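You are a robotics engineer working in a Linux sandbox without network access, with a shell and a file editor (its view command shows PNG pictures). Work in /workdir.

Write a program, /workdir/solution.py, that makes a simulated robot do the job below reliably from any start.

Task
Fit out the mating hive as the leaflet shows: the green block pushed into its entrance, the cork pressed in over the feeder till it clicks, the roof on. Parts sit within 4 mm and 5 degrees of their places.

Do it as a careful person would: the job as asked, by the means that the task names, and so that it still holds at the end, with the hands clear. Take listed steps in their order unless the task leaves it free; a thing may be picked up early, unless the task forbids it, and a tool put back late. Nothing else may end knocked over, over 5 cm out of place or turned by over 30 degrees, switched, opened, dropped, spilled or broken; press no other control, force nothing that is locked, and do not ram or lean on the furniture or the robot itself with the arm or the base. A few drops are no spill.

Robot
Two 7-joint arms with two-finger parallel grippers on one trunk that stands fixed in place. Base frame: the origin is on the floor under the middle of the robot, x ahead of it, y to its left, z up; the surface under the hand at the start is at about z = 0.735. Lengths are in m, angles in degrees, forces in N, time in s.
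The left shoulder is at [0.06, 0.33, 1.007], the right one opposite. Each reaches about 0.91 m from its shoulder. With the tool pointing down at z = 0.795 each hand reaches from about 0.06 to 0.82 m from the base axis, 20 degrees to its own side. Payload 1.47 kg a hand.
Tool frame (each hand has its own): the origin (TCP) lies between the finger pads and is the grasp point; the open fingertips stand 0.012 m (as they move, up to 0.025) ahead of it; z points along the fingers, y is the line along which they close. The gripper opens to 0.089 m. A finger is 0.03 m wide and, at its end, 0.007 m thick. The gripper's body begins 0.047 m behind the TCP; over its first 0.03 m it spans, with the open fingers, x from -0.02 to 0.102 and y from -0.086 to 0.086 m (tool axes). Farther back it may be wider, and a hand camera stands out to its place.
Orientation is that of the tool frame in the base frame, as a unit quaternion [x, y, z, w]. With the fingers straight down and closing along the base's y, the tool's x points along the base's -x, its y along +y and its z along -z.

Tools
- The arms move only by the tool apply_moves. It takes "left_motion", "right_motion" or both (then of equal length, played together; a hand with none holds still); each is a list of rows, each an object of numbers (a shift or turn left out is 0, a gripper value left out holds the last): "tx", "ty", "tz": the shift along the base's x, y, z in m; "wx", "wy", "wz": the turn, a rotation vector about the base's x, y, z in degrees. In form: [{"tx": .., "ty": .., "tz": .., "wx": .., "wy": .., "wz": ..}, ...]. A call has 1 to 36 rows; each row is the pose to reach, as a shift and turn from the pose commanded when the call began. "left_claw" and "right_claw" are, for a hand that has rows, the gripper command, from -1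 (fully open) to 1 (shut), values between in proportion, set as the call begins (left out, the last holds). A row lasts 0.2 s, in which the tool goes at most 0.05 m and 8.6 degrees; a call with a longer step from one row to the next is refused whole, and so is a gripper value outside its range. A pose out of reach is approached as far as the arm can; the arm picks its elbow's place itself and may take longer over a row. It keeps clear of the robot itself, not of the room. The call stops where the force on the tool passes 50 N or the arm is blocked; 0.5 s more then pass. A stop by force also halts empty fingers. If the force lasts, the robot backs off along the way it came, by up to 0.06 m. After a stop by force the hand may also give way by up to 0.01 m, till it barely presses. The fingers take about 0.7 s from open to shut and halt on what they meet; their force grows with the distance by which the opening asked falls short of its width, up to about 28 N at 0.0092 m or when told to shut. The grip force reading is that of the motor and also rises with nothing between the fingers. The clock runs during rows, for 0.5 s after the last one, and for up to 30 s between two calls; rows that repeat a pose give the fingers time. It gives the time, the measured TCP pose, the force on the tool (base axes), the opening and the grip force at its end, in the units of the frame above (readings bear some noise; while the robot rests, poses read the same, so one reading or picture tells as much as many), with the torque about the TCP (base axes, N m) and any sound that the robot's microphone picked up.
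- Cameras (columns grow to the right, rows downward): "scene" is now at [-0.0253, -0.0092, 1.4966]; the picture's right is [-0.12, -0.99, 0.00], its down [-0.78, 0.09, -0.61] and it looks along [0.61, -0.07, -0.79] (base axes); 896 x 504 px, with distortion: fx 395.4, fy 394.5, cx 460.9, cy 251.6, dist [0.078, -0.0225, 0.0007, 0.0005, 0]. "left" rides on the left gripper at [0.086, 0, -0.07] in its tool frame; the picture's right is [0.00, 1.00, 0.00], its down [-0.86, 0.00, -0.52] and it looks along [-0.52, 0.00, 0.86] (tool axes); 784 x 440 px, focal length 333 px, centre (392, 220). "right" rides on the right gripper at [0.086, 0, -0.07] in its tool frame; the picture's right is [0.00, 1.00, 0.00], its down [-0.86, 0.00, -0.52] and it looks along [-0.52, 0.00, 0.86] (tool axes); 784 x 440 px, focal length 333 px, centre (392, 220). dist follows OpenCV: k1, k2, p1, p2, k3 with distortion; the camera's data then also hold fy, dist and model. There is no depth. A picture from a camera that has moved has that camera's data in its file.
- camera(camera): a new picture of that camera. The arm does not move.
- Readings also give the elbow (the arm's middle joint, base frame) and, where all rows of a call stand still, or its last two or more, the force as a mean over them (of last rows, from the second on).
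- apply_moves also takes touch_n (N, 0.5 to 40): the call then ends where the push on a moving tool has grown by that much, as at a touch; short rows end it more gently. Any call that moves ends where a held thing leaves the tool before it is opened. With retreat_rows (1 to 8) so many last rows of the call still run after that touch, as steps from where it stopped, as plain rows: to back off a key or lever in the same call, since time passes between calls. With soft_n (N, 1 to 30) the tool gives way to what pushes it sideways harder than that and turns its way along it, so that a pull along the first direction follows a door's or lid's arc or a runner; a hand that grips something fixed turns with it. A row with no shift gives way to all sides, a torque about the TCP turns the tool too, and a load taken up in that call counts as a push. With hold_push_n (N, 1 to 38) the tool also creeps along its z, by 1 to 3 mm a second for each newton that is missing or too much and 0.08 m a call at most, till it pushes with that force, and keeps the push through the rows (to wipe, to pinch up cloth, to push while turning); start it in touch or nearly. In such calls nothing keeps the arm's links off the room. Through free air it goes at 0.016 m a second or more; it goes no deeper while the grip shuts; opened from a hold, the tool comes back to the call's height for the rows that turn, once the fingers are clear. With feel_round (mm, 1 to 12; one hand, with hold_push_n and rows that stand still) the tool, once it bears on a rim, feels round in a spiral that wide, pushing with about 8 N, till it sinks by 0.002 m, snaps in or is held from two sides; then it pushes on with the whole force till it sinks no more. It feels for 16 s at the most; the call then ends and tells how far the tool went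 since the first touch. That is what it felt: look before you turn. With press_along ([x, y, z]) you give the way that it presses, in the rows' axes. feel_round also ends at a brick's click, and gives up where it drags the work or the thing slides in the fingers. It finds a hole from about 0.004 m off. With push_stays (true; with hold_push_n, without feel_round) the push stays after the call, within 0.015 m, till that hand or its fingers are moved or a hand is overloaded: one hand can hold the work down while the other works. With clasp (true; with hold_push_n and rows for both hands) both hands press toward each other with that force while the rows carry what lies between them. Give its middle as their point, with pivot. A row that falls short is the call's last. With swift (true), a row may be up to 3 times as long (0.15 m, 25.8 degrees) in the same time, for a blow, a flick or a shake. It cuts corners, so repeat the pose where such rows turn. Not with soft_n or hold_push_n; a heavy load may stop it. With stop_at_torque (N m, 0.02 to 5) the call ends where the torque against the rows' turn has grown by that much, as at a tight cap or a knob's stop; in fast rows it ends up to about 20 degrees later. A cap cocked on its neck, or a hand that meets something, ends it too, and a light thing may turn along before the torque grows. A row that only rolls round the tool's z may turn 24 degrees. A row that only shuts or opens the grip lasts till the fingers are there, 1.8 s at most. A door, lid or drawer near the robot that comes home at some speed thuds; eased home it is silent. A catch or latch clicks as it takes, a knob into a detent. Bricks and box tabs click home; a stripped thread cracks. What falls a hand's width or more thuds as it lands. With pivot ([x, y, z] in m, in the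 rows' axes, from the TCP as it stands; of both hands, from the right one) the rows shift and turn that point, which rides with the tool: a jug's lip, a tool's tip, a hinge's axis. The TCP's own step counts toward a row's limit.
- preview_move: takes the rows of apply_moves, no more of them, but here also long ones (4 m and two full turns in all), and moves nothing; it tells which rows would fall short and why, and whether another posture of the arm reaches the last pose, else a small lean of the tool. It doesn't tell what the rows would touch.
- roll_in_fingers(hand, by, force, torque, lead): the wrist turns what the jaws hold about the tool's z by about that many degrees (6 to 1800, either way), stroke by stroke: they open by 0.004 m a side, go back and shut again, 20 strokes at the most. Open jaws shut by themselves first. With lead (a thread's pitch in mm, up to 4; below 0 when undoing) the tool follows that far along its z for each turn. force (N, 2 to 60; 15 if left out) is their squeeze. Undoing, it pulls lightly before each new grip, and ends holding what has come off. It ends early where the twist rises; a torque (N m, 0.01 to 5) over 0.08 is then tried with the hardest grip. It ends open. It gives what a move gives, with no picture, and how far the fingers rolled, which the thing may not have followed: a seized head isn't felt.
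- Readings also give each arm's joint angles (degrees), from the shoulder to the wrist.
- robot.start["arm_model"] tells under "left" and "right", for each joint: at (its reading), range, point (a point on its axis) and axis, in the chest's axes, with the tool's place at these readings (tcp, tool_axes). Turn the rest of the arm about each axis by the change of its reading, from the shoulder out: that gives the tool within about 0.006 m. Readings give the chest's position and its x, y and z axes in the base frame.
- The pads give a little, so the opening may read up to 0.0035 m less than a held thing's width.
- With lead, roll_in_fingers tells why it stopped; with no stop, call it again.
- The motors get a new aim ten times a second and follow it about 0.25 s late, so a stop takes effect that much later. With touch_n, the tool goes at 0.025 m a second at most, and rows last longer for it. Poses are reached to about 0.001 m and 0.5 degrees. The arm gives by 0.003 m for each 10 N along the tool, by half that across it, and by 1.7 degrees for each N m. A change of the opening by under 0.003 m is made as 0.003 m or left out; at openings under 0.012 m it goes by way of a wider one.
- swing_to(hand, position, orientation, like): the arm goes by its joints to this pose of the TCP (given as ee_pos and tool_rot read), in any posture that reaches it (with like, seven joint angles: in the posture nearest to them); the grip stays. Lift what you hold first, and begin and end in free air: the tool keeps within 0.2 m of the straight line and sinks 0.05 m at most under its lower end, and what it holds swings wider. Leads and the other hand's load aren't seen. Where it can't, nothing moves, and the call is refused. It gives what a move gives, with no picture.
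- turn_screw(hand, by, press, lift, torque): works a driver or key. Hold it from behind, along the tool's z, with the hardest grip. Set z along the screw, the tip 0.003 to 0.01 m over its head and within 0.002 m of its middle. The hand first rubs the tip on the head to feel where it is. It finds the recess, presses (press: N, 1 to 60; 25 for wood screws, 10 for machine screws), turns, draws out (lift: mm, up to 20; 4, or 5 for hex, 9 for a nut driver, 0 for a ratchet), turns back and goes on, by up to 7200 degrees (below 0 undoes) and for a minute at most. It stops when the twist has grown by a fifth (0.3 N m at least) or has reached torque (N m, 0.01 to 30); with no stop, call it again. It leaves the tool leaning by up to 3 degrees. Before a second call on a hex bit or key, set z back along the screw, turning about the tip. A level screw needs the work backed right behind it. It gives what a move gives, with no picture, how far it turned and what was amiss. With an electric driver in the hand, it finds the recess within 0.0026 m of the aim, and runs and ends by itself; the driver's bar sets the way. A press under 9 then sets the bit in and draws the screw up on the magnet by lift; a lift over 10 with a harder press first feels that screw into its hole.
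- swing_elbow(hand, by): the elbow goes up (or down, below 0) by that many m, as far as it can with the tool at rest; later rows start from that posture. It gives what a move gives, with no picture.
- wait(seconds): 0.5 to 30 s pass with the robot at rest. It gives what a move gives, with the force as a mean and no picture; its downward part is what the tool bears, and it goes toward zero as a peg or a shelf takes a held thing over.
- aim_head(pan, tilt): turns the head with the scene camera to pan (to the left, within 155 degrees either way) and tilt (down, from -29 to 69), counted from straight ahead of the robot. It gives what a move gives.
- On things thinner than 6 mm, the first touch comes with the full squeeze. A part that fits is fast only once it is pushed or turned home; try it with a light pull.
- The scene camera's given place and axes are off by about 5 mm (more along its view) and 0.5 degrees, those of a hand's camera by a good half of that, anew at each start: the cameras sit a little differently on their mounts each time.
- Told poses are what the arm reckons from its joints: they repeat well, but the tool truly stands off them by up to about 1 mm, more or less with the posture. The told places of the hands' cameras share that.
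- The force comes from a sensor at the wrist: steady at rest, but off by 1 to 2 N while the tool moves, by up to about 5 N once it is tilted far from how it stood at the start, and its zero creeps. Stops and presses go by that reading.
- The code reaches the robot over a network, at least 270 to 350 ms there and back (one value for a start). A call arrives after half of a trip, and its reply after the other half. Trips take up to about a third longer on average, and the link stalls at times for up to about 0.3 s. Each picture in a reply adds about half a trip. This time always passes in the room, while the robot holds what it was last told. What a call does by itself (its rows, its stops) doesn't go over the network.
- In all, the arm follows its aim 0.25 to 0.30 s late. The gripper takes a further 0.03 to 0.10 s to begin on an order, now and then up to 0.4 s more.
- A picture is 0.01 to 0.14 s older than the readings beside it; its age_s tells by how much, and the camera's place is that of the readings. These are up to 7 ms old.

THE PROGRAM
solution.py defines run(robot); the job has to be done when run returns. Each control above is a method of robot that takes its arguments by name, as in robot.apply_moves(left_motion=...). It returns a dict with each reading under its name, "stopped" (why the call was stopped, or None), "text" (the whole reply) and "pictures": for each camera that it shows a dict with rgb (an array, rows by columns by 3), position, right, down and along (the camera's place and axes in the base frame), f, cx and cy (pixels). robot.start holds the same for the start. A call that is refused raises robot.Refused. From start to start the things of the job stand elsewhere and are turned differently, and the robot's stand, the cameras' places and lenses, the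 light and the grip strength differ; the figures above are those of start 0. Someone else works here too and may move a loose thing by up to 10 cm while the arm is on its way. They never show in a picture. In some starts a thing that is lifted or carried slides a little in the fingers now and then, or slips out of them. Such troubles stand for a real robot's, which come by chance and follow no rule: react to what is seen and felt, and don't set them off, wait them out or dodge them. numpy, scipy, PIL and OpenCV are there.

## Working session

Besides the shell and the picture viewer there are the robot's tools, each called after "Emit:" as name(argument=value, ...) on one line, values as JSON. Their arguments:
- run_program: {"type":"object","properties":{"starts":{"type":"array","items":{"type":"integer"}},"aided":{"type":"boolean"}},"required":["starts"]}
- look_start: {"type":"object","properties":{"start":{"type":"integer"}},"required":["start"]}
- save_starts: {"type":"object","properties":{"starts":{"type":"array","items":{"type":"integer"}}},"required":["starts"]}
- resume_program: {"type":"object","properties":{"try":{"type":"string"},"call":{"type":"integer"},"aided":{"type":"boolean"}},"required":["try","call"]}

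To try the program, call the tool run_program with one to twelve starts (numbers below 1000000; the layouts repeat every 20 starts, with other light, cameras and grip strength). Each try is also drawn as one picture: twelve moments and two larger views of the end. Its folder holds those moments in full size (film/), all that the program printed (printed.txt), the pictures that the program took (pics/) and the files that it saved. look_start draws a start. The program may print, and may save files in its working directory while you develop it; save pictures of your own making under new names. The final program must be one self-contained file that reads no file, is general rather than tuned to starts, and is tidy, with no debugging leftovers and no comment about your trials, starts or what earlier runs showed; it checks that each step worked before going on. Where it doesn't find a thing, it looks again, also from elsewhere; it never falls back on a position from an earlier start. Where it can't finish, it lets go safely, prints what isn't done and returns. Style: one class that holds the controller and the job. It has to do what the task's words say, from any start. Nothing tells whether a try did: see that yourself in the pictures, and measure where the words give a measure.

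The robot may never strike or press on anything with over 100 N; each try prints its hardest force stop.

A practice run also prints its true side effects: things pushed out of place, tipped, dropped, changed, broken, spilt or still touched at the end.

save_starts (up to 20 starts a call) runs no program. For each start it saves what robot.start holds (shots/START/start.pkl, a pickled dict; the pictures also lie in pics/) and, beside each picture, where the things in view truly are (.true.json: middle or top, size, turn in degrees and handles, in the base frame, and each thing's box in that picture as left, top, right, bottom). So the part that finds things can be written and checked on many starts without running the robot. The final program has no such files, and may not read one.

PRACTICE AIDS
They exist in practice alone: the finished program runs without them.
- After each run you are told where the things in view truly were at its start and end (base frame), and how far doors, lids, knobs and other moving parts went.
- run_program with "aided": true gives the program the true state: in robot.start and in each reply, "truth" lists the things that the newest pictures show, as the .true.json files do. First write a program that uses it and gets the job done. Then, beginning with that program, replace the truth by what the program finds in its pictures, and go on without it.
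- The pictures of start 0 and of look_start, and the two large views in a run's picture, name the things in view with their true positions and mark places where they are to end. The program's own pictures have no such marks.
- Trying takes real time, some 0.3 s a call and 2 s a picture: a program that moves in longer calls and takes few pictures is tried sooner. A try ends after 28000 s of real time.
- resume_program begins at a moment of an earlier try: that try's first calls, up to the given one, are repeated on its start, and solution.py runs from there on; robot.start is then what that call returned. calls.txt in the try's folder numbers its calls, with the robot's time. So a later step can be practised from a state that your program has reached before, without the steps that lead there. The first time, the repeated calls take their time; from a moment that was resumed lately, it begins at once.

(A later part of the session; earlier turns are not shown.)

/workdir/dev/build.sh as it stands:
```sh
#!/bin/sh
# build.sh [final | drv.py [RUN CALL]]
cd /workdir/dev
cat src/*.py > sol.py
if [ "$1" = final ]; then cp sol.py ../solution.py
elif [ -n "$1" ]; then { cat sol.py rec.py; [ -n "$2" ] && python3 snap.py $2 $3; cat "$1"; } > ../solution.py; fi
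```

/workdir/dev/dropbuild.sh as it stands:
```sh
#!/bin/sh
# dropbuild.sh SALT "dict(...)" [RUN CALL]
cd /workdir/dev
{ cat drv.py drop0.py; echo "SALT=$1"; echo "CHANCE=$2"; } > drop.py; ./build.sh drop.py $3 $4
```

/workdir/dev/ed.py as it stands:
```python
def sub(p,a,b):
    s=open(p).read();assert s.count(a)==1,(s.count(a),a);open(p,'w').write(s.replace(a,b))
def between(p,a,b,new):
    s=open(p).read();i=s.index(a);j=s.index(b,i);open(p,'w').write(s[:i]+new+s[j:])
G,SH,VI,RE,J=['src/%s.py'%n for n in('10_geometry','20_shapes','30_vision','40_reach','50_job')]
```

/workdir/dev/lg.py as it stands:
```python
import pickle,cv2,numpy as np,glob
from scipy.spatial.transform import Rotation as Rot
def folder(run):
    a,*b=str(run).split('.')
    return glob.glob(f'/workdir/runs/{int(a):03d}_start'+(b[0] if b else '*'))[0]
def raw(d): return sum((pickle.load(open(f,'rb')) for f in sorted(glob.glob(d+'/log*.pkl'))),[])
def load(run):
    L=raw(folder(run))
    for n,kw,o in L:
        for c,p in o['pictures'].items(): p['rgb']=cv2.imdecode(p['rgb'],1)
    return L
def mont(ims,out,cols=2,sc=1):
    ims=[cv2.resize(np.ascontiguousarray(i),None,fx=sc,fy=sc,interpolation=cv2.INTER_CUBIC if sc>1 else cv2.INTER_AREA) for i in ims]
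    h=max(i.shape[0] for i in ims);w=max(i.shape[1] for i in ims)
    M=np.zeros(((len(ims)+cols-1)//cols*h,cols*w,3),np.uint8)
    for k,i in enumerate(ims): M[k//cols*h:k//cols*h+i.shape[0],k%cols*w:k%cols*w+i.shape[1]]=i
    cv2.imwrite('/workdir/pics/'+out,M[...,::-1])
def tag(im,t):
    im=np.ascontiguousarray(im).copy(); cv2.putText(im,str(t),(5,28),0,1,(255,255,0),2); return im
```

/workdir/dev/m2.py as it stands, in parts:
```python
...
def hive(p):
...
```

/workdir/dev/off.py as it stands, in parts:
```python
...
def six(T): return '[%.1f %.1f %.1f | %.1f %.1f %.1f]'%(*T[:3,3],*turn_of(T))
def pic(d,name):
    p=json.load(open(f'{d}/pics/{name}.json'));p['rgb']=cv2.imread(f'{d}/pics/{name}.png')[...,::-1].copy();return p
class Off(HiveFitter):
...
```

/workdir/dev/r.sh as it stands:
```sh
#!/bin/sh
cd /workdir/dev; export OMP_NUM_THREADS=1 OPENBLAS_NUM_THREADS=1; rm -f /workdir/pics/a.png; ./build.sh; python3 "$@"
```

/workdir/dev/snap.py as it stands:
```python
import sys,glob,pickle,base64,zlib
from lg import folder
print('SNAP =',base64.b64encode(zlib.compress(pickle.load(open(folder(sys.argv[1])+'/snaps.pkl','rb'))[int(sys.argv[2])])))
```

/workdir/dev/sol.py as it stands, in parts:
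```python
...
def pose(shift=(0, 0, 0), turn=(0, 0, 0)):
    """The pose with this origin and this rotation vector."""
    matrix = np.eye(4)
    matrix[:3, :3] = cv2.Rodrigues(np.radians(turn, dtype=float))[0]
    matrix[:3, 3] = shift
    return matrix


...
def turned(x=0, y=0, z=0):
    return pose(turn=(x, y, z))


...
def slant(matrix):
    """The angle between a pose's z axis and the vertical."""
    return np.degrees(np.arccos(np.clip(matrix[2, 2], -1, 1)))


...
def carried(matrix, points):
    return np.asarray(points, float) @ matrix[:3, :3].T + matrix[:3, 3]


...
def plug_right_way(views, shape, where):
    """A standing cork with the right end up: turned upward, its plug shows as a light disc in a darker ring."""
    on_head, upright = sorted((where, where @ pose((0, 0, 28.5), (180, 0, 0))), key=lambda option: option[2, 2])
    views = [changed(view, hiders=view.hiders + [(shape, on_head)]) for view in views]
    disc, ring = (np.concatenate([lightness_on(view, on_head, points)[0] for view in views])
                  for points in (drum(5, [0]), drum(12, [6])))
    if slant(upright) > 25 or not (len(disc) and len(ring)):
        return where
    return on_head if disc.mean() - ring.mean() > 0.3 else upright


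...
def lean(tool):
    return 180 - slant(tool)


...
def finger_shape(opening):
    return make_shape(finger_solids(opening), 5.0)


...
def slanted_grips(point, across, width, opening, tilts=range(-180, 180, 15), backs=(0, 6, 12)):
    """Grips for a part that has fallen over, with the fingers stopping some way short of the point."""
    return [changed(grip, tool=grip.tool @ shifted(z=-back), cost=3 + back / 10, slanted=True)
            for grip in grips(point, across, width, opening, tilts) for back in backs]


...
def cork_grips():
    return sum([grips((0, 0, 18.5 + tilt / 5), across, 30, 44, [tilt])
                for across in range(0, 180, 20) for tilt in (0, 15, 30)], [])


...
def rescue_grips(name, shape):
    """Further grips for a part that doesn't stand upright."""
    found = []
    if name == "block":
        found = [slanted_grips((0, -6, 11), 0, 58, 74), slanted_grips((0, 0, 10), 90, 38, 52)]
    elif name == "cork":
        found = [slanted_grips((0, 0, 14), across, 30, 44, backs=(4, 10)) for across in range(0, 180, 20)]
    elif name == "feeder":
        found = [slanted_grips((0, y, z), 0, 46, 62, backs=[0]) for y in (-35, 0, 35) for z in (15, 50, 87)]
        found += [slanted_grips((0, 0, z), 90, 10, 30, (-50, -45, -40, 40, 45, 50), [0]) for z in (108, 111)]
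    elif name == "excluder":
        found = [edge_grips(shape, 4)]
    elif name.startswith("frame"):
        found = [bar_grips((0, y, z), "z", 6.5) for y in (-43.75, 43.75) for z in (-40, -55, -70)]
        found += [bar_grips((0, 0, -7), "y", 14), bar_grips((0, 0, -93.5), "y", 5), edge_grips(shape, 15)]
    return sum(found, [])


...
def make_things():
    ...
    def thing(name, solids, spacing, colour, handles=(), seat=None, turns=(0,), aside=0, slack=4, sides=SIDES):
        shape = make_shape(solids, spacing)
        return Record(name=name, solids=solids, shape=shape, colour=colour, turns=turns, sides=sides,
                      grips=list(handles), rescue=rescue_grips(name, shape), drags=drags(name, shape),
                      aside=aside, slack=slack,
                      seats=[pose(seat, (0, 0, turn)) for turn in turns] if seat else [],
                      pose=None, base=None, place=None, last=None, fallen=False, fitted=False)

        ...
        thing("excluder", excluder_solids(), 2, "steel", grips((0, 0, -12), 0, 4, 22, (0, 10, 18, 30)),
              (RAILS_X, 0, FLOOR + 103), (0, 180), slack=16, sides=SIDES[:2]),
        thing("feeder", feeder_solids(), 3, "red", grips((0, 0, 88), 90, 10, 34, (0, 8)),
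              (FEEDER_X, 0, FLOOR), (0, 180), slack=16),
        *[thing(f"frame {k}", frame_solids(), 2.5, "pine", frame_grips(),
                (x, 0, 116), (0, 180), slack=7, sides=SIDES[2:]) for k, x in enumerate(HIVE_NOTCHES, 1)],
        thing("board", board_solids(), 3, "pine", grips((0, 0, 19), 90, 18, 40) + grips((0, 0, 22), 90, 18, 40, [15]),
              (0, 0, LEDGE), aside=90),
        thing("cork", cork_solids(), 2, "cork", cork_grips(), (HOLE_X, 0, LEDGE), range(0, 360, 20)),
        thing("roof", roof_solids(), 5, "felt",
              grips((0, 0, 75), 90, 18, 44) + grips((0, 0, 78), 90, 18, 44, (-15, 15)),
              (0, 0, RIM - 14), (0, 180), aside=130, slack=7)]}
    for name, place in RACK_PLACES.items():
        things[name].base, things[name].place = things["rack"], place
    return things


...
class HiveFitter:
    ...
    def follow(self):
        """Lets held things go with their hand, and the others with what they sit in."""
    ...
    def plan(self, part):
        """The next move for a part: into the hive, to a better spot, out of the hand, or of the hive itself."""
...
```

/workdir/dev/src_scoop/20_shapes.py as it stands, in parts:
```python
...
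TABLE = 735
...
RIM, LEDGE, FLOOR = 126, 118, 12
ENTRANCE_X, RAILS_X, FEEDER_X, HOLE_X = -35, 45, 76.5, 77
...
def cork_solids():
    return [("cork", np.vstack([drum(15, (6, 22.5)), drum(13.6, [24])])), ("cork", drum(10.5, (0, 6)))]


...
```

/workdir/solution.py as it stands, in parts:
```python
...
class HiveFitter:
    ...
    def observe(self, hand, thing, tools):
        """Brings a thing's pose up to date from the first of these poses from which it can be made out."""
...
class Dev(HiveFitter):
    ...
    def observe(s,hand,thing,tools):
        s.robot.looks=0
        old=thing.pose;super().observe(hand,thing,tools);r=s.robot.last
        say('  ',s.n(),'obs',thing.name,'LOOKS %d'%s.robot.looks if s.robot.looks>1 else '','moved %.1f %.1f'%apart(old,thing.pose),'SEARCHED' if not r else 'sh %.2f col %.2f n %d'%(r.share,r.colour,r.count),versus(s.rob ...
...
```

```bash
cd /workdir/dev; grep -n -A22 "^def fingertip" src/20_shapes.py; python3 - <<'E'
from ed import *
sub(RE,'''        found = [slanted_grips((0, 0, 14), across, 30, 44, backs=(4, 10)) for across in range(0, 180, 20)]
''','''        found = [slanted_grips((0, 0, 14), across, 30, 44, backs=(4, 10)) for across in range(0, 180, 20)]
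        found += [slanted_grips((0, 0, 12.5), across, 30, 44, (-140, 140), [10]) for across in range(0, 180, 20)]
''')
sub(VI,'''        thing("cork", cork_solids(), 2, "cork", cork_grips(), (HOLE_X, 0, LEDGE), range(0, 360, 20)),''','''        thing("cork", cork_solids(), 2, "cork", cork_grips(), (HOLE_X, 0, LEDGE), range(0, 360, 20),
              sides=[turned(x=90) @ turned(z=turn) for turn in range(0, 360, 40)]),''')
sub(VI,'if slant(upright) > 25 or','if slant(upright) > 50 or')
E
./build.sh; cat > x.py <<'E'
from off import *
import time
J=Off('/workdir/runs/048_start7')
c=J.things['cork']
for t in J.parts:
    if t.name not in('cork','roof'): t.base=J.hive;t.place=t.seats[0]
J.follow()
for P in [pose((244,-8,759),(180,0,0)),pose((620,-35,759),(180,0,0))@turned(z=33),J.hive.pose@c.seats[0]@pose((0,0,30),(180,0,0)),pose((400,300,759),(180,0,0))@turned(z=70)]:
    print('--')
    for k in range(6):
        c.pose=P;c.fallen=slant(P)>10;t0=time.process_time()
        try: p=J.plan(c)
        except Setback as e: print(e);break
        T=P@p.grip.tool
        print(p.hand.side,'lean %.0f cost %.1f'%(lean(T),p.cost),'low %.1f'%(carried(T,finger_shape(30).points)[:,2].min()-TABLE),None if p.spot is None else (six(p.spot),round(slant(p.spot))),'cpu %.0f'%(time.process_time()-t0))
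        if p.spot is None: break
        P=p.spot
E
./r.sh x.py
```

```text
108:def fingertip(opening):
109-    """How far the fingertips stand ahead of the TCP; the fingers swing on links 55 long."""
110-    return np.sqrt(55 ** 2 - (opening / 2 - 8.9) ** 2) - 30.5
111-
112-
113-def finger_solids(opening):
114-    """For each finger its pad, plate, rib, joint and link; the link's knuckle swings out as the fingers shut."""
115-    out, back = 54.5 - 0.133 * opening, -65 - 0.18 * opening
116-    link = np.vstack([box(9, (8, 22), [-50]), box(9, [out], (back - 3, back + 5)), box(9, [out - 28], [back - 20])])
117-    pieces = (box(15.2, (0.4, 2), (-38, -0.5)), box(16.3, (2, 6.9), (-37, -2.7)),
118-              box(10.8, (6.9, 12), (-45, -11)), box(17, (5, 19), (-54, -38)), link)
119-    return [("black", (corners + (0, opening / 2, fingertip(opening))) * (1, side, 1))
120-            for side in (-1, 1) for corners in pieces]
121-
122-
123-def wrist_solids():
124-    """The gripper's body, the wrist and its bulge behind it, and the hand camera on its bracket."""
125-    return [("white", np.vstack([box(20, 50, [-47]), box(25, 52, [-85]), drum(37, [-150])])),
126-            ("white", drum(39, (-290, -150))),
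127-            ("white", box((-54, -20), 19, (-150, -82))),
128-            ("black", np.vstack([box([20], 22, (-110, -67)), box([97], 15, (-100, -66)),
129-                                 box([105], 15, (-95, -82))]))]
130-
--Traceback (most recent call last):
  File "<stdin>", line 6, in <module>
  File "/workdir/dev/ed.py", line 2, in sub
    s=open(p).read();assert s.count(a)==1,(s.count(a),a);open(p,'w').write(s.replace(a,b))
                            ^^^^^^^^^^^^^
AssertionError: (0, '        thing("cork", cork_solids(), 2, "cork", cork_grips(), (HOLE_X, 0, LEDGE), range(0, 360, 20)),')
Traceback (most recent call last):
  File "/workdir/dev/x.py", line 12, in <module>
    try: p=J.plan(c)
           ~~~~~~^^^
  File "/workdir/dev/sol.py", line 1557, in plan
    plan = holder and holder.doubts and self.righting_plan(part) or self.part_plan(part)
                                                                    ~~~~~~~~~~~~~~^^^^^^
  File "/workdir/dev/sol.py", line 1510, in part_plan
    picks = self.picks(part)
  File "/workdir/dev/sol.py", line 1441, in picks
    for hand, grip in product(self.hands, handles or thing.grips + thing.rescue * thing.fallen)]
                                                                   ~~~~~~~~~~~~~^~~~~~~~~~~~~~
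TypeError: can't multiply sequence by non-int of type 'numpy.bool'
```

```bash
cd /workdir/dev; python3 - <<'E'
from ed import *
sub(RE,'''        thing("cork", cork_solids(), 2, "cork", cork_grips(), (HOLE_X, 0, LEDGE), range(0, 360, 20)),''','''        thing("cork", cork_solids(), 2, "cork", cork_grips(), (HOLE_X, 0, LEDGE), range(0, 360, 20),
              sides=[turned(x=90) @ turned(z=turn) for turn in range(0, 360, 40)]),''')
sub(VI,'if slant(upright) > 25 or','if slant(upright) > 50 or')
E
./build.sh; sed -i 's/c.fallen=slant(P)>10/c.fallen=bool(slant(P)>10)/' x.py; ./r.sh x.py
```

```text
--
left lean 40 cost 9.4 low 2.1 ('[380.0 72.0 750.0 | 90.0 0.0 0.0]', 90) cpu 5
left lean 45 cost 5.6 low 4.6 ('[380.0 -60.0 735.0 | 0.0 0.0 0.0]', 0) cpu 5
right lean 0 cost 0.8 low 9.0 None cpu 0
--
left lean 15 cost 9.8 low 6.5 ('[380.0 -20.0 759.0 | 68.9 166.3 0.0]', 180) cpu 5
right lean 40 cost 9.4 low 2.1 ('[380.0 48.0 749.9 | -37.9 -104.1 -104.1]', 90) cpu 5
left lean 45 cost 5.6 low 4.5 ('[380.0 -20.0 735.0 | 0.0 0.0 180.0]', 0) cpu 4
right lean 0 cost 0.8 low 9.0 None cpu 0
--
left lean 40 cost 9.8 low 126.3 ('[380.0 72.0 750.0 | 90.0 0.0 0.0]', 90) cpu 5
left lean 45 cost 5.6 low 4.6 ('[380.0 -60.0 735.0 | 0.0 0.0 0.0]', 0) cpu 4
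right lean 0 cost 0.8 low 9.0 None cpu 0
--
left lean 40 cost 9.6 low 2.1 ('[380.0 72.0 749.9 | 86.0 -31.3 31.3]', 90) cpu 4
left lean 45 cost 5.6 low 4.5 ('[380.0 -60.0 735.0 | 0.0 0.0 90.0]', 0) cpu 4
right lean 0 cost 0.8 low 9.0 None cpu 0
```

```bash
cd /workdir/dev; cat snap.py; sed -n 40,60p rec.py | cut -c1-200; ./dropbuild.sh 21 "dict();ONLY=('cork',)" 49.7 58; sed -n 55,60p ../runs/049_start7/calls.txt
```

```text
import sys,glob,pickle,base64,zlib
from lg import folder
print('SNAP =',base64.b64encode(zlib.compress(pickle.load(open(folder(sys.argv[1])+'/snaps.pkl','rb'))[int(sys.argv[2])])))
        if t['base']: J.things[n].base=J.things[t['base']]
    for h,v in zip(J.hands,d['hands']):
        vars(h).update(v); h.holds=J.things[h.holds] if h.holds else None
    vars(J).update(d['rest']);J.balances={**J.balances,**{k:(np.ones(3),np.r_[v[:3],0]) for k,v in vars(J).pop('casts',{}).items()}};J.ground=old_ground(J.ground)
_NAMES={'hive':'hive box','excluder':'queen excluder','feeder':'feeder tub','block':'entrance block','board':'crown board','roof':'hive roof','cork':'cork','leaflet':'hive leaflet','frame':'wax frame'
def versus(R,t):
    """error of a believed pose against the truth"""
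    if t.pose is None: return 'None'
    if not R.truth: return ''
    T=R.truth['things'] if isinstance(R.truth,dict) else R.truth
    T=[x for x in T if x['name']==_NAMES.get(t.name.split()[0])]
    if not T: return 'no truth'
    c=carried(t.pose,t.shape.middle)
    x=min(T,key=lambda x:norm(np.array(x['centre'])*1000-c));d=c-np.array(x['centre'])*1000
    m=360/len(t.turns)
    return 'err %.1f %.1f %.1f yaw %.1f tilt %s'%(*d,(yaw_of(t.pose)-x['yaw']+m/2)%m-m/2,x['tilt'])
def six(T): return '[%.1f %.1f %.1f | %.1f %.1f %.1f]'%(*T[:3,3],*turn_of(T))
def old_ground(H):
    if not isinstance(H,ConvexHull): return H
    among=np.max(CELLS[...,:2]@H.equations[:,:2].T+H.equations[:,2],axis=-1)<20
    beside=(np.abs(CELLS[...,0]-H.min_bound[0]-150)<150)&(CELLS[...,1]<H.max_bound[1]+180)&(CELLS[...,1]>H.min_bound[1]-60)
55 165.7 s apply_moves
56 166.1 s camera
57 169.8 s apply_moves
58 170.2 s camera
59 204.6 s apply_moves
60 205.0 s camera
```

Emit:
resume_program(try="049_start7", call=58, aided=true)

```text
start 7: the program ran to its end; ended at 171 s after 0 calls; force stops 0; side effects: none; picture: runs/050_start7/film.png
truly, at the start (base frame, m): hive box middle [0.5, -0.178, 0.798], turned -92.0 degrees; wax frame middle [0.53, 0.194, 0.801], turned -90.0 degrees; wax frame middle [0.53, 0.152, 0.801], turned -90.0 degrees; wax frame middle [0.53, 0.11, 0.801], turned -90.0 degrees; wax frame middle [0.53, 0.068, 0.801], turned -90.0 degrees; queen excluder middle [0.53, 0.022, 0.796], turned -90.0 degrees; feeder tub middle [0.37, 0.177, 0.786], turned 26.0 degrees; entrance block middle [0.362, 0.314, 0.746], turned -129.0 degrees; crown board middle [0.32, -0.209, 0.747], turned -88.0 degrees; hive roof middle [0.465, -0.512, 0.776],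 turned 140.0 degrees; cork middle [0.296, -0.029, 0.747], turned -144.0 degrees
truly, at the end (base frame, m): hive box middle [0.5, -0.177, 0.798], turned -92.0 degrees; feeder tub middle [0.37, 0.177, 0.786], turned 26.0 degrees; entrance block middle [0.362, 0.314, 0.746], turned -129.0 degrees; crown board middle [0.52, -0.178, 0.865], turned -92.0 degrees; hive roof middle [0.465, -0.512, 0.776], turned 140.0 degrees; cork middle [0.277, 0.02, 0.747], turned -168.0 degrees
failed
```

```bash
cd /workdir/dev; tail -8 ../runs/050_start7/dev.txt
```

```text
Traceback (most recent call last):
  File "solution.py", line 1998, in run
    J=globals().get('Drop',Dev)(robot)
  File "solution.py", line 2011, in __init__
    s.rng=np.random.default_rng(SALT+int(np.asarray(robot.start['pictures']['scene']['rgb'],int).sum()%100000) if robot.start.get('pictures') else SALT)
                                                    ~~~~~~~~~~~~~~~~~~~~~~~^^^^^^^^^
KeyError: 'scene'
```

```bash
cd /workdir/dev; sed -i "s/if robot.start.get('pictures') else SALT/if 'scene' in robot.start.get('pictures',{}) else SALT/" drop0.py; ./dropbuild.sh 21 "dict();ONLY=('cork',)" 49.7 58
```

```text
(no output)
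```

Emit:
resume_program(try="049_start7", call=58, aided=true)

```text
start 7: the program ran to its end; ended at 326 s after 56 calls; force stops 0; side effects: none; picture: runs/051_start7/film.png
truly, at the start (base frame, m): hive box middle [0.5, -0.178, 0.798], turned -92.0 degrees; wax frame middle [0.53, 0.194, 0.801], turned -90.0 degrees; wax frame middle [0.53, 0.152, 0.801], turned -90.0 degrees; wax frame middle [0.53, 0.11, 0.801], turned -90.0 degrees; wax frame middle [0.53, 0.068, 0.801], turned -90.0 degrees; queen excluder middle [0.53, 0.022, 0.796], turned -90.0 degrees; feeder tub middle [0.37, 0.177, 0.786], turned 26.0 degrees; entrance block middle [0.362, 0.314, 0.746], turned -129.0 degrees; crown board middle [0.32, -0.209, 0.747], turned -88.0 degrees; hive roof middle [0.465, -0.512, 0.776], turned 140.0 degrees; cork middle [0.296, -0.029, 0.747], turned -144.0 degrees
truly, at the end (base frame, m): hive box middle [0.5, -0.177, 0.798], turned -92.0 degrees; wax frame middle [0.53, 0.194, 0.801], turned -90.0 degrees; wax frame middle [0.53, 0.152, 0.801], turned -90.0 degrees; wax frame middle [0.53, 0.11, 0.801], turned -90.0 degrees; wax frame middle [0.53, 0.068, 0.801], turned -90.0 degrees; queen excluder middle [0.53, 0.022, 0.796], turned -90.0 degrees; feeder tub middle [0.37, 0.177, 0.786], turned 26.0 degrees; entrance block middle [0.362, 0.314, 0.746], turned -129.0 degrees; crown board middle [0.521, -0.179, 0.865], turned -92.0 degrees; hive roof middle [0.465, -0.512, 0.776], turned 140.0 degrees; cork middle [0.519, -0.255, 0.865], turned 112.0 degrees
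```

```bash
cd /workdir/dev; grep -v "survey\|held\|obs hive" ../runs/051_start7/dev.txt | cut -c1-170 | head -40
```

```text
0 t0 PLAN cork : cork left lean 140 cost 10.0 to [340.0 -168.0 750.0 | 90.0 0.0 0.0] cpu 6
   2 t181 obs cork  moved 0.2 0.5 sh 0.75 col 0.92 n 58 err 0.2 -0.8 0.2 yaw 3.4 tilt 180
   6 t196 took w28.8 [0.2 0.3 1.3]
   12 t214 let go at [-3.0 -179.1 12.1 | 68.3 71.0 70.9] [ 0.1 -0.4 -1.1]
15 t220 PLAN cork : cork right lean 45 cost 5.7 to [380.0 -20.0 735.0 | 0.0 0.0 45.0] cpu 4
   18 t232 obs cork  moved 2.1 0.9 sh 0.96 col 0.97 n 70 err -1.1 1.9 1.1 yaw 0.1 tilt 90
   22 t246 took w28.8 [-0.9 -0.4  0.6]
   28 t264 let go at [-153.3 -144.7 -0.9 | 0.3 0.2 136.8] [-0.3  0.2  0.1]
31 t270 PLAN cork : cork right lean 0 cost 0.8  cpu 0
   33 t275 obs cork  moved 1.5 1.1 sh 0.67 col 0.95 n 58 err -1.6 0.4 0.1 yaw -5.1 tilt 0
   36 t286 took w28.8 [-0.2 -0.1  0.3]
   42 t299 let go at [77.8 0.3 118.7 | 0.3 0.0 39.5] [ 0.1 -0.3  0.3]
   47 t305 inspect [78.3 0.6 117.9 | 0.1 -0.0 39.9] err -0.8 0.5 -1.4 yaw -3.9 tilt 0 | hive err -0.8 0.5 0.8 yaw 0.1 tilt 0
   HEARD 53 snap
54 t320 ONLY DONE ['board', 'cork']
56 t326 GAVE UP
```

```bash
cd /workdir/dev; ./build.sh final; cd ..; python3 -c "import solution"; awk 'length>120' solution.py | wc -l; python3 -m pyflakes solution.py 2>&1 | head; cp solution.py dev/final_v52.py; cp -r dev/src dev/src_v52
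```

```text
0
python3.13: No module named pyflakes
```

Emit:
run_program(starts=[141,145,146,147,148,149,150,151,152,153,161,176])

```text
start 141: the program ran to its end; ended at 565 s after 222 calls; force stops 0; side effects: none; picture: runs/052_start141/film.png
truly, at the start (base frame, m): hive box middle [0.518, -0.163, 0.798], turned -97.0 degrees; wax frame middle [0.53, 0.244, 0.801], turned -90.0 degrees; wax frame middle [0.53, 0.202, 0.801], turned -90.0 degrees; wax frame middle [0.53, 0.16, 0.801], turned -90.0 degrees; wax frame middle [0.53, 0.118, 0.801], turned -90.0 degrees; queen excluder middle [0.53, 0.072, 0.796], turned -90.0 degrees; feeder tub middle [0.375, 0.103, 0.786], turned -157.0 degrees; entrance block middle [0.565, 0.006, 0.746], turned -20.0 degrees; crown board middle [0.332, -0.162, 0.747], turned -95.0 degrees; hive roof middle [0.484, -0.431, 0.776], turned 0.0 degrees; cork middle [0.45, 0.001, 0.747], turned 114.0 degrees; hive leaflet middle [0.742, -0.068, 0.868], turned -90.0 degrees
truly, at the end (base frame, m): hive box middle [0.511, -0.203, 0.798], turned -97.0 degrees; wax frame middle [0.542, -0.123, 0.803], turned -97.0 degrees; wax frame middle [0.538, -0.157, 0.803], turned -97.0 degrees; wax frame middle [0.533, -0.189, 0.803], turned -97.0 degrees; wax frame middle [0.529, -0.224, 0.803], turned -97.0 degrees; queen excluder middle [0.526, -0.249, 0.798], turned -97.0 degrees; feeder tub middle [0.52, -0.28, 0.798], turned -97.0 degrees; entrance block middle [0.465, -0.161, 0.758], turned -97.0 degrees; crown board middle [0.532, -0.206, 0.865], turned -97.0 degrees; hive roof middle [0.532, -0.205, 0.888], turned -97.0 degrees; cork middle [0.522, -0.282, 0.865], turned 8.0 degrees

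start 145: the program ran to its end; ended at 633 s after 251 calls; force stops 0; side effects: none; picture: runs/052_start145/film.png
truly, at the start (base frame, m): hive box middle [0.438, -0.157, 0.798], turned -92.0 degrees; wax frame middle [0.48, 0.244, 0.801], turned -90.0 degrees; wax frame middle [0.48, 0.202, 0.801], turned -90.0 degrees; wax frame middle [0.48, 0.16, 0.801], turned -90.0 degrees; wax frame middle [0.48, 0.118, 0.801], turned -90.0 degrees; queen excluder middle [0.48, 0.072, 0.796], turned -90.0 degrees; feeder tub middle [0.273, 0.12, 0.786], turned 111.0 degrees; entrance block middle [0.377, 0.031, 0.746], turned 115.0 degrees; crown board middle [0.257, -0.184, 0.747], turned -89.0 degrees; hive roof middle [0.46, -0.529, 0.776], turned -4.0 degrees; cork middle [0.573, -0.048, 0.747], turned 161.0 degrees
truly, at the end (base frame, m): hive box middle [0.437, -0.155, 0.798], turned -91.0 degrees; entrance block middle [0.386, -0.12, 0.758], turned -91.0 degrees; crown board middle [0.456, -0.156, 0.865], turned -91.0 degrees; hive roof middle [0.456, -0.155, 0.888], turned 89.0 degrees; cork middle [0.454, -0.233, 0.865], turned 171.0 degrees
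Trying again: the frame 1 slipped out of the fingers.

start 146: the program ran to its end; ended at 650 s after 261 calls; force stops 0; side effects: none; picture: runs/052_start146/film.png
truly, at the start (base frame, m): hive box middle [0.476, -0.322, 0.798], turned -76.0 degrees; wax frame middle [0.48, 0.094, 0.801], turned -90.0 degrees; wax frame middle [0.48, 0.052, 0.801], turned -90.0 degrees; wax frame middle [0.48, 0.01, 0.801], turned -90.0 degrees; wax frame middle [0.48, -0.032, 0.801], turned -90.0 degrees; queen excluder middle [0.48, -0.078, 0.796], turned -90.0 degrees; feeder tub middle [0.353, 0.215, 0.786], turned -171.0 degrees; entrance block middle [0.35, -0.082, 0.746], turned -176.0 degrees; crown board middle [0.273, -0.274, 0.747], turned -84.0 degrees; hive roof middle [0.531, -0.655, 0.776], turned -108.0 degrees; cork middle [0.371, 0.006, 0.747], turned 129.0 degrees; hive leaflet middle [0.732, -0.211, 0.868], turned -92.0 degrees
truly, at the end (base frame, m): hive box middle [0.476, -0.322, 0.798], turned -62.0 degrees; wax frame middle [0.455, -0.238, 0.803], turned -62.0 degrees; wax frame middle [0.472, -0.269, 0.803], turned -62.0 degrees; wax frame middle [0.486, -0.299, 0.803], turned -62.0 degrees; wax frame middle [0.503, -0.329, 0.803], turned -62.0 degrees; queen excluder middle [0.515, -0.351, 0.798], turned -62.0 degrees; feeder tub middle [0.531, -0.381, 0.798], turned 118.0 degrees; entrance block middle [0.415, -0.315, 0.758], turned -62.0 degrees; crown board middle [0.495, -0.313, 0.865], turned -62.0 degrees; hive roof middle [0.494, -0.313, 0.888], turned 118.0 degrees
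Trying again: the excluder slipped out of the fingers.

start 147: the program ran to its end; ended at 565 s after 231 calls; force stops 0; side effects: none; picture: runs/052_start147/film.png
truly, at the start (base frame, m): hive box middle [0.5, -0.178, 0.798], turned -92.0 degrees; wax frame middle [0.53, 0.194, 0.801], turned -90.0 degrees; wax frame middle [0.53, 0.152, 0.801], turned -90.0 degrees; wax frame middle [0.53, 0.11, 0.801], turned -90.0 degrees; wax frame middle [0.53, 0.068, 0.801], turned -90.0 degrees; queen excluder middle [0.53, 0.022, 0.796], turned -90.0 degrees; feeder tub middle [0.37, 0.178, 0.786], turned 26.0 degrees; entrance block middle [0.362, 0.315, 0.746], turned -129.0 degrees; crown board middle [0.32, -0.209, 0.747], turned -88.0 degrees; hive roof middle [0.465, -0.511, 0.776], turned 140.0 degrees; cork middle [0.296, -0.029, 0.747], turned -144.0 degrees; hive leaflet middle [0.76, -0.101, 0.868], turned -85.0 degrees
truly, at the end (base frame, m): hive box middle [0.502, -0.178, 0.798], turned -92.0 degrees; feeder tub middle [0.52, -0.256, 0.798], turned -92.0 degrees; entrance block middle [0.452, -0.141, 0.758], turned -92.0 degrees; crown board middle [0.522, -0.178, 0.865], turned -92.0 degrees; hive roof middle [0.521, -0.178, 0.888], turned -92.0 degrees
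Trying again: the cork slipped out of the fingers.

start 148: the program ran to its end; ended at 965 s after 359 calls; force stops 0; side effects: none; picture: runs/052_start148/film.png
truly, at the start (base frame, m): hive box middle [0.519, -0.103, 0.798], turned -82.0 degrees; wax frame middle [0.53, 0.244, 0.801], turned -90.0 degrees; wax frame middle [0.53, 0.202, 0.801], turned -90.0 degrees; wax frame middle [0.53, 0.16, 0.801], turned -90.0 degrees; wax frame middle [0.53, 0.118, 0.801], turned -90.0 degrees; queen excluder middle [0.53, 0.072, 0.796], turned -90.0 degrees; feeder tub middle [0.668, 0.305, 0.786], turned 122.0 degrees; entrance block middle [0.379, 0.146, 0.746], turned 43.0 degrees; crown board middle [0.326, -0.168, 0.747], turned -98.0 degrees; hive roof middle [0.481, -0.454, 0.776], turned -143.0 degrees; cork middle [0.336, 0.04, 0.747], turned -8.0 degrees; hive leaflet middle [0.775, -0.24, 0.868], turned -91.0 degrees
truly, at the end (base frame, m): hive box middle [0.524, -0.104, 0.798], turned -80.0 degrees; feeder tub middle [0.557, -0.177, 0.798], turned -80.0 degrees; entrance block middle [0.467, -0.078, 0.758], turned -80.0 degrees; crown board middle [0.543, -0.1, 0.865], turned -80.0 degrees; hive roof middle [0.543, -0.099, 0.888], turned 100.0 degrees
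Trying again: the excluder slipped out of the fingers.
Trying again: the excluder slipped out of the fingers.
Trying again: the excluder doesn't go into its place.
Trying again: the feeder can't be set down there.
Trying again: the feeder slipped out of the fingers.

start 149: the program ran to its end; ended at 896 s after 356 calls; force stops 0; side effects: none; picture: runs/052_start149/film.png
truly, at the start (base frame, m): hive box middle [0.458, -0.287, 0.798], turned -97.0 degrees; wax frame middle [0.48, 0.144, 0.801], turned -90.0 degrees; wax frame middle [0.48, 0.102, 0.801], turned -90.0 degrees; wax frame middle [0.48, 0.06, 0.801], turned -90.0 degrees; wax frame middle [0.48, 0.018, 0.801], turned -90.0 degrees; queen excluder middle [0.48, -0.028, 0.796], turned -90.0 degrees; feeder tub middle [0.333, 0.175, 0.786], turned 153.0 degrees; entrance block middle [0.363, -0.038, 0.746], turned 80.0 degrees; crown board middle [0.268, -0.24, 0.747], turned -84.0 degrees; hive roof middle [0.596, -0.559, 0.776], turned -18.0 degrees; cork middle [0.301, 0.085, 0.747], turned -108.0 degrees; hive leaflet middle [0.714, -0.184, 0.868], turned -102.0 degrees
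truly, at the end (base frame, m): hive box middle [0.458, -0.286, 0.798], turned -97.0 degrees; wax frame middle [0.488, -0.206, 0.803], turned -97.0 degrees; wax frame middle [0.484, -0.239, 0.803], turned -97.0 degrees; wax frame middle [0.48, -0.273, 0.803], turned -97.0 degrees; wax frame middle [0.476, -0.308, 0.803], turned -97.0 degrees; queen excluder middle [0.473, -0.334, 0.798], turned -97.0 degrees; entrance block middle [0.412, -0.245, 0.758], turned -97.0 degrees; crown board middle [0.478, -0.289, 0.865], turned -97.0 degrees; hive roof middle [0.477, -0.29, 0.888], turned -97.0 degrees; cork middle [0.468, -0.366, 0.865], turned 159.0 degrees
Trying again: the block slipped out of the fingers.
Trying again: the fingers missed the block.
Trying again: the frame 1 slipped out of the fingers.

start 150: the program ran to its end; ended at 528 s after 220 calls; force stops 0; side effects: none; picture: runs/052_start150/film.png
truly, at the start (base frame, m): hive box middle [0.489, -0.181, 0.798], turned -94.0 degrees; wax frame middle [0.48, 0.194, 0.801], turned -90.0 degrees; wax frame middle [0.48, 0.152, 0.801], turned -90.0 degrees; wax frame middle [0.48, 0.11, 0.801], turned -90.0 degrees; wax frame middle [0.48, 0.068, 0.801], turned -90.0 degrees; queen excluder middle [0.48, 0.022, 0.796], turned -90.0 degrees; feeder tub middle [0.298, 0.225, 0.786], turned -1.0 degrees; entrance block middle [0.327, 0.076, 0.746], turned 157.0 degrees; crown board middle [0.289, -0.204, 0.747], turned -102.0 degrees; hive roof middle [0.418, -0.461, 0.776], turned 6.0 degrees; cork middle [0.333, -0.052, 0.747], turned -156.0 degrees; hive leaflet middle [0.728, -0.137, 0.868], turned -94.0 degrees
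truly, at the end (base frame, m): hive box middle [0.488, -0.18, 0.798], turned -94.0 degrees; feeder tub middle [0.504, -0.258, 0.798], turned -94.0 degrees; entrance block middle [0.44, -0.142, 0.758], turned -94.0 degrees; crown board middle [0.508, -0.181, 0.865], turned -94.0 degrees; hive roof middle [0.507, -0.182, 0.888], turned -94.0 degrees; cork middle [0.503, -0.258, 0.865], turned 104.0 degrees

start 151: the program ran to its end; ended at 579 s after 246 calls; force stops 0; side effects: none; picture: runs/052_start151/film.png
truly, at the start (base frame, m): hive box middle [0.556, -0.23, 0.798], turned 91.0 degrees; wax frame middle [0.58, 0.144, 0.801], turned -90.0 degrees; wax frame middle [0.58, 0.102, 0.801], turned -90.0 degrees; wax frame middle [0.58, 0.06, 0.801], turned -90.0 degrees; wax frame middle [0.58, 0.018, 0.801], turned -90.0 degrees; queen excluder middle [0.58, -0.028, 0.796], turned -90.0 degrees; feeder tub middle [0.446, 0.212, 0.786], turned 45.0 degrees; entrance block middle [0.437, 0.089, 0.746], turned 148.0 degrees; crown board middle [0.385, -0.26, 0.747], turned -92.0 degrees; hive roof middle [0.521, -0.559, 0.776], turned -133.0 degrees; cork middle [0.46, 0.017, 0.747], turned 174.0 degrees
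truly, at the end (base frame, m): hive box middle [0.553, -0.23, 0.798], turned 90.0 degrees; wax frame middle [0.533, -0.211, 0.803], turned -91.0 degrees; wax frame middle [0.533, -0.245, 0.803], turned -90.0 degrees; wax frame middle [0.533, -0.279, 0.803], turned -90.0 degrees; wax frame middle [0.534, -0.313, 0.803], turned -90.0 degrees; queen excluder middle [0.533, -0.185, 0.798], turned -90.0 degrees; feeder tub middle [0.533, -0.153, 0.798], turned 90.0 degrees; entrance block middle [0.604, -0.266, 0.758], turned 90.0 degrees; crown board middle [0.534, -0.229, 0.865], turned 90.0 degrees; hive roof middle [0.533, -0.229, 0.888], turned -90.0 degrees; cork middle [0.534, -0.152, 0.865], turned -168.0 degrees
Trying again: the fingers missed the block.

start 152: the program ran to its end; ended at 722 s after 285 calls; force stops 0; side effects: none; picture: runs/052_start152/film.png
truly, at the start (base frame, m): hive box middle [0.475, -0.211, 0.798], turned -82.0 degrees; wax frame middle [0.48, 0.144, 0.801], turned -90.0 degrees; wax frame middle [0.48, 0.102, 0.801], turned -90.0 degrees; wax frame middle [0.48, 0.06, 0.801], turned -90.0 degrees; wax frame middle [0.48, 0.018, 0.801], turned -90.0 degrees; queen excluder middle [0.48, -0.028, 0.796], turned -90.0 degrees; feeder tub middle [0.268, 0.162, 0.786], turned -93.0 degrees; entrance block middle [0.265, -0.01, 0.746], turned 175.0 degrees; crown board middle [0.273, -0.265, 0.747], turned -95.0 degrees; hive roof middle [0.436, -0.66, 0.776], turned 1.0 degrees; cork middle [0.341, 0.044, 0.747], turned 6.0 degrees; hive leaflet middle [0.716, -0.216, 0.868], turned -87.0 degrees
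truly, at the end (base frame, m): hive box middle [0.474, -0.21, 0.798], turned -82.0 degrees; feeder tub middle [0.505, -0.284, 0.798], turned 98.0 degrees; entrance block middle [0.418, -0.182, 0.758], turned -82.0 degrees; crown board middle [0.494, -0.207, 0.865], turned -82.0 degrees; hive roof middle [0.493, -0.207, 0.888], turned -83.0 degrees; cork middle [0.505, -0.283, 0.865], turned -63.0 degrees
Trying again: the fingers missed the block.
Trying again: the block slipped out of the fingers.

start 153: the program ran to its end; ended at 659 s after 264 calls; force stops 0; side effects: none; picture: runs/052_start153/film.png
truly, at the start (base frame, m): hive box middle [0.545, -0.095, 0.798], turned -97.0 degrees; wax frame middle [0.58, 0.244, 0.801], turned -90.0 degrees; wax frame middle [0.58, 0.202, 0.801], turned -90.0 degrees; wax frame middle [0.58, 0.16, 0.801], turned -90.0 degrees; wax frame middle [0.58, 0.118, 0.801], turned -90.0 degrees; queen excluder middle [0.58, 0.072, 0.796], turned -90.0 degrees; feeder tub middle [0.604, 0.366, 0.786], turned 47.0 degrees; entrance block middle [0.395, 0.026, 0.746], turned 26.0 degrees; crown board middle [0.374, -0.186, 0.747], turned -88.0 degrees; hive roof middle [0.591, -0.459, 0.776], turned 90.0 degrees; cork middle [0.353, 0.136, 0.747], turned -40.0 degrees; bee fondant tin middle [0.86, 0.47, 0.775], turned -90.0 degrees
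truly, at the end (base frame, m): hive box middle [0.554, -0.096, 0.798], turned -97.0 degrees; wax frame middle [0.585, -0.016, 0.803], turned -97.0 degrees; wax frame middle [0.581, -0.049, 0.803], turned -97.0 degrees; wax frame middle [0.576, -0.083, 0.803], turned -97.0 degrees; wax frame middle [0.571, -0.117, 0.803], turned -97.0 degrees; queen excluder middle [0.568, -0.143, 0.798], turned -97.0 degrees; feeder tub middle [0.565, -0.174, 0.798], turned -97.0 degrees; entrance block middle [0.508, -0.055, 0.758], turned -97.0 degrees; crown board middle [0.574, -0.099, 0.865], turned -97.0 degrees; hive roof middle [0.573, -0.098, 0.888], turned -97.0 degrees
Trying again: the hand met something on its way down.
Trying again: the block slipped out of the fingers.

start 161: the program ran to its end; ended at 507 s after 149 calls; force stops 0; side effects: none; picture: runs/052_start161/film.png
truly, at the start (base frame, m): hive box middle [0.518, -0.163, 0.798], turned -97.0 degrees; wax frame middle [0.53, 0.244, 0.801], turned -90.0 degrees; wax frame middle [0.53, 0.202, 0.801], turned -90.0 degrees; wax frame middle [0.53, 0.16, 0.801], turned -90.0 degrees; wax frame middle [0.53, 0.118, 0.801], turned -90.0 degrees; queen excluder middle [0.53, 0.072, 0.796], turned -90.0 degrees; feeder tub middle [0.375, 0.103, 0.786], turned -157.0 degrees; entrance block middle [0.565, 0.006, 0.746], turned -20.0 degrees; crown board middle [0.332, -0.162, 0.747], turned -95.0 degrees; hive roof middle [0.484, -0.431, 0.776], turned 0.0 degrees; cork middle [0.45, 0.001, 0.747], turned 114.0 degrees
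truly, at the end (base frame, m): hive box middle [0.517, -0.189, 0.798], turned -96.0 degrees; wax frame middle [0.53, 0.244, 0.801], turned -90.0 degrees; wax frame middle [0.53, 0.202, 0.801], turned -90.0 degrees; wax frame middle [0.53, 0.16, 0.801], turned -90.0 degrees; wax frame middle [0.53, 0.118, 0.801], turned -90.0 degrees; queen excluder middle [0.53, 0.072, 0.796], turned -90.0 degrees; feeder tub middle [0.375, 0.103, 0.786], turned -157.0 degrees; entrance block middle [0.42, 0.181, 0.746], turned -178.0 degrees; crown board middle [0.332, -0.162, 0.747], turned -95.0 degrees; hive roof middle [0.484, -0.431, 0.776], turned 0.0 degrees; cork middle [0.45, 0.001, 0.747], turned 114.0 degrees
Trying again: the fingers missed the block.
Trying again: there is no room to fit the block.
Trying again: there is no room to fit the block.
Trying again: there is no room to fit the block.
Trying again: there is no room to fit the block.
Trying again: there is no room to fit the block.
Trying again: there is no room to fit the block.
Trying again: there is no room to fit the block.
Trying again: there is no room to fit the block.
Stopped: there is no room to fit the block. Not fitted: block, excluder, feeder, frame 1, frame 2, frame 3, frame 4, board, cork, roof.

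start 176: the program ran to its end; ended at 917 s after 334 calls; force stops 0; side effects: none; picture: runs/052_start176/film.png
truly, at the start (base frame, m): hive box middle [0.577, -0.115, 0.798], turned -180.0 degrees; wax frame middle [0.58, 0.194, 0.801], turned -90.0 degrees; wax frame middle [0.58, 0.152, 0.801], turned -90.0 degrees; wax frame middle [0.58, 0.11, 0.801], turned -90.0 degrees; wax frame middle [0.58, 0.068, 0.801], turned -90.0 degrees; queen excluder middle [0.58, 0.022, 0.796], turned -90.0 degrees; feeder tub middle [0.407, 0.288, 0.786], turned -8.0 degrees; entrance block middle [0.499, 0.283, 0.746], turned 11.0 degrees; crown board middle [0.36, -0.193, 0.747], turned -91.0 degrees; hive roof middle [0.538, -0.484, 0.776], turned 78.0 degrees; cork middle [0.473, 0.168, 0.747], turned -89.0 degrees; hive leaflet middle [0.828, -0.208, 0.868], turned -84.0 degrees
truly, at the end (base frame, m): hive box middle [0.581, -0.14, 0.798], turned 153.0 degrees; entrance block middle [0.636, -0.109, 0.758], turned 153.0 degrees; crown board middle [0.573, -0.158, 0.865], turned 154.0 degrees; hive roof middle [0.538, -0.484, 0.776], turned 78.0 degrees; cork middle [0.504, -0.124, 0.865], turned -106.0 degrees
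Trying again: the block can't be found.
Trying again: there is no room to fit the block.
Trying again: there is no room to fit the block.
Trying again: there is no room to fit the block.
Trying again: there is no room to fit the block.
Trying again: there is no room to fit the block.
Trying again: there is no room to fit the block.
Trying again: there is no room to fit the block.
Trying again: there is no room to fit the block.
Stopped: there is no room to fit the block. Not fitted: block, roof.
```

```bash
cd /workdir/dev
cat > x.py <<'E'
from off import *
from lg import mont,tag
ims=[]
d='/workdir/runs/052_start161'
names=[os.path.basename(f)[:-4] for f in sorted(glob.glob(d+'/pics/*.png'))]
sel=[n for n in names if 'scene' not in n][6:18]
ims+=[tag(pic(d,n)['rgb'],n) for n in sel]
d='/workdir/runs/052_start176'
names=[os.path.basename(f)[:-4] for f in sorted(glob.glob(d+'/pics/*.png'))]
sc=[k for k,n in enumerate(names) if 'scene' in n]
k=sc[-9];print(names[k-4:k+12])
ims+=[tag(pic(d,n)['rgb'],n) for n in names[k-3:k+10] if 'scene' not in n]
mont(ims,'x.png',4,0.45)
E
./r.sh x.py
```

```text
['241_left', '247_left', '256_left', '266_right', '270_scene', '272_left', '274_left', '277_right', '279_right', '282_right', '284_right', '286_right', '288_scene', '290_left', '292_left', '295_right']
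```

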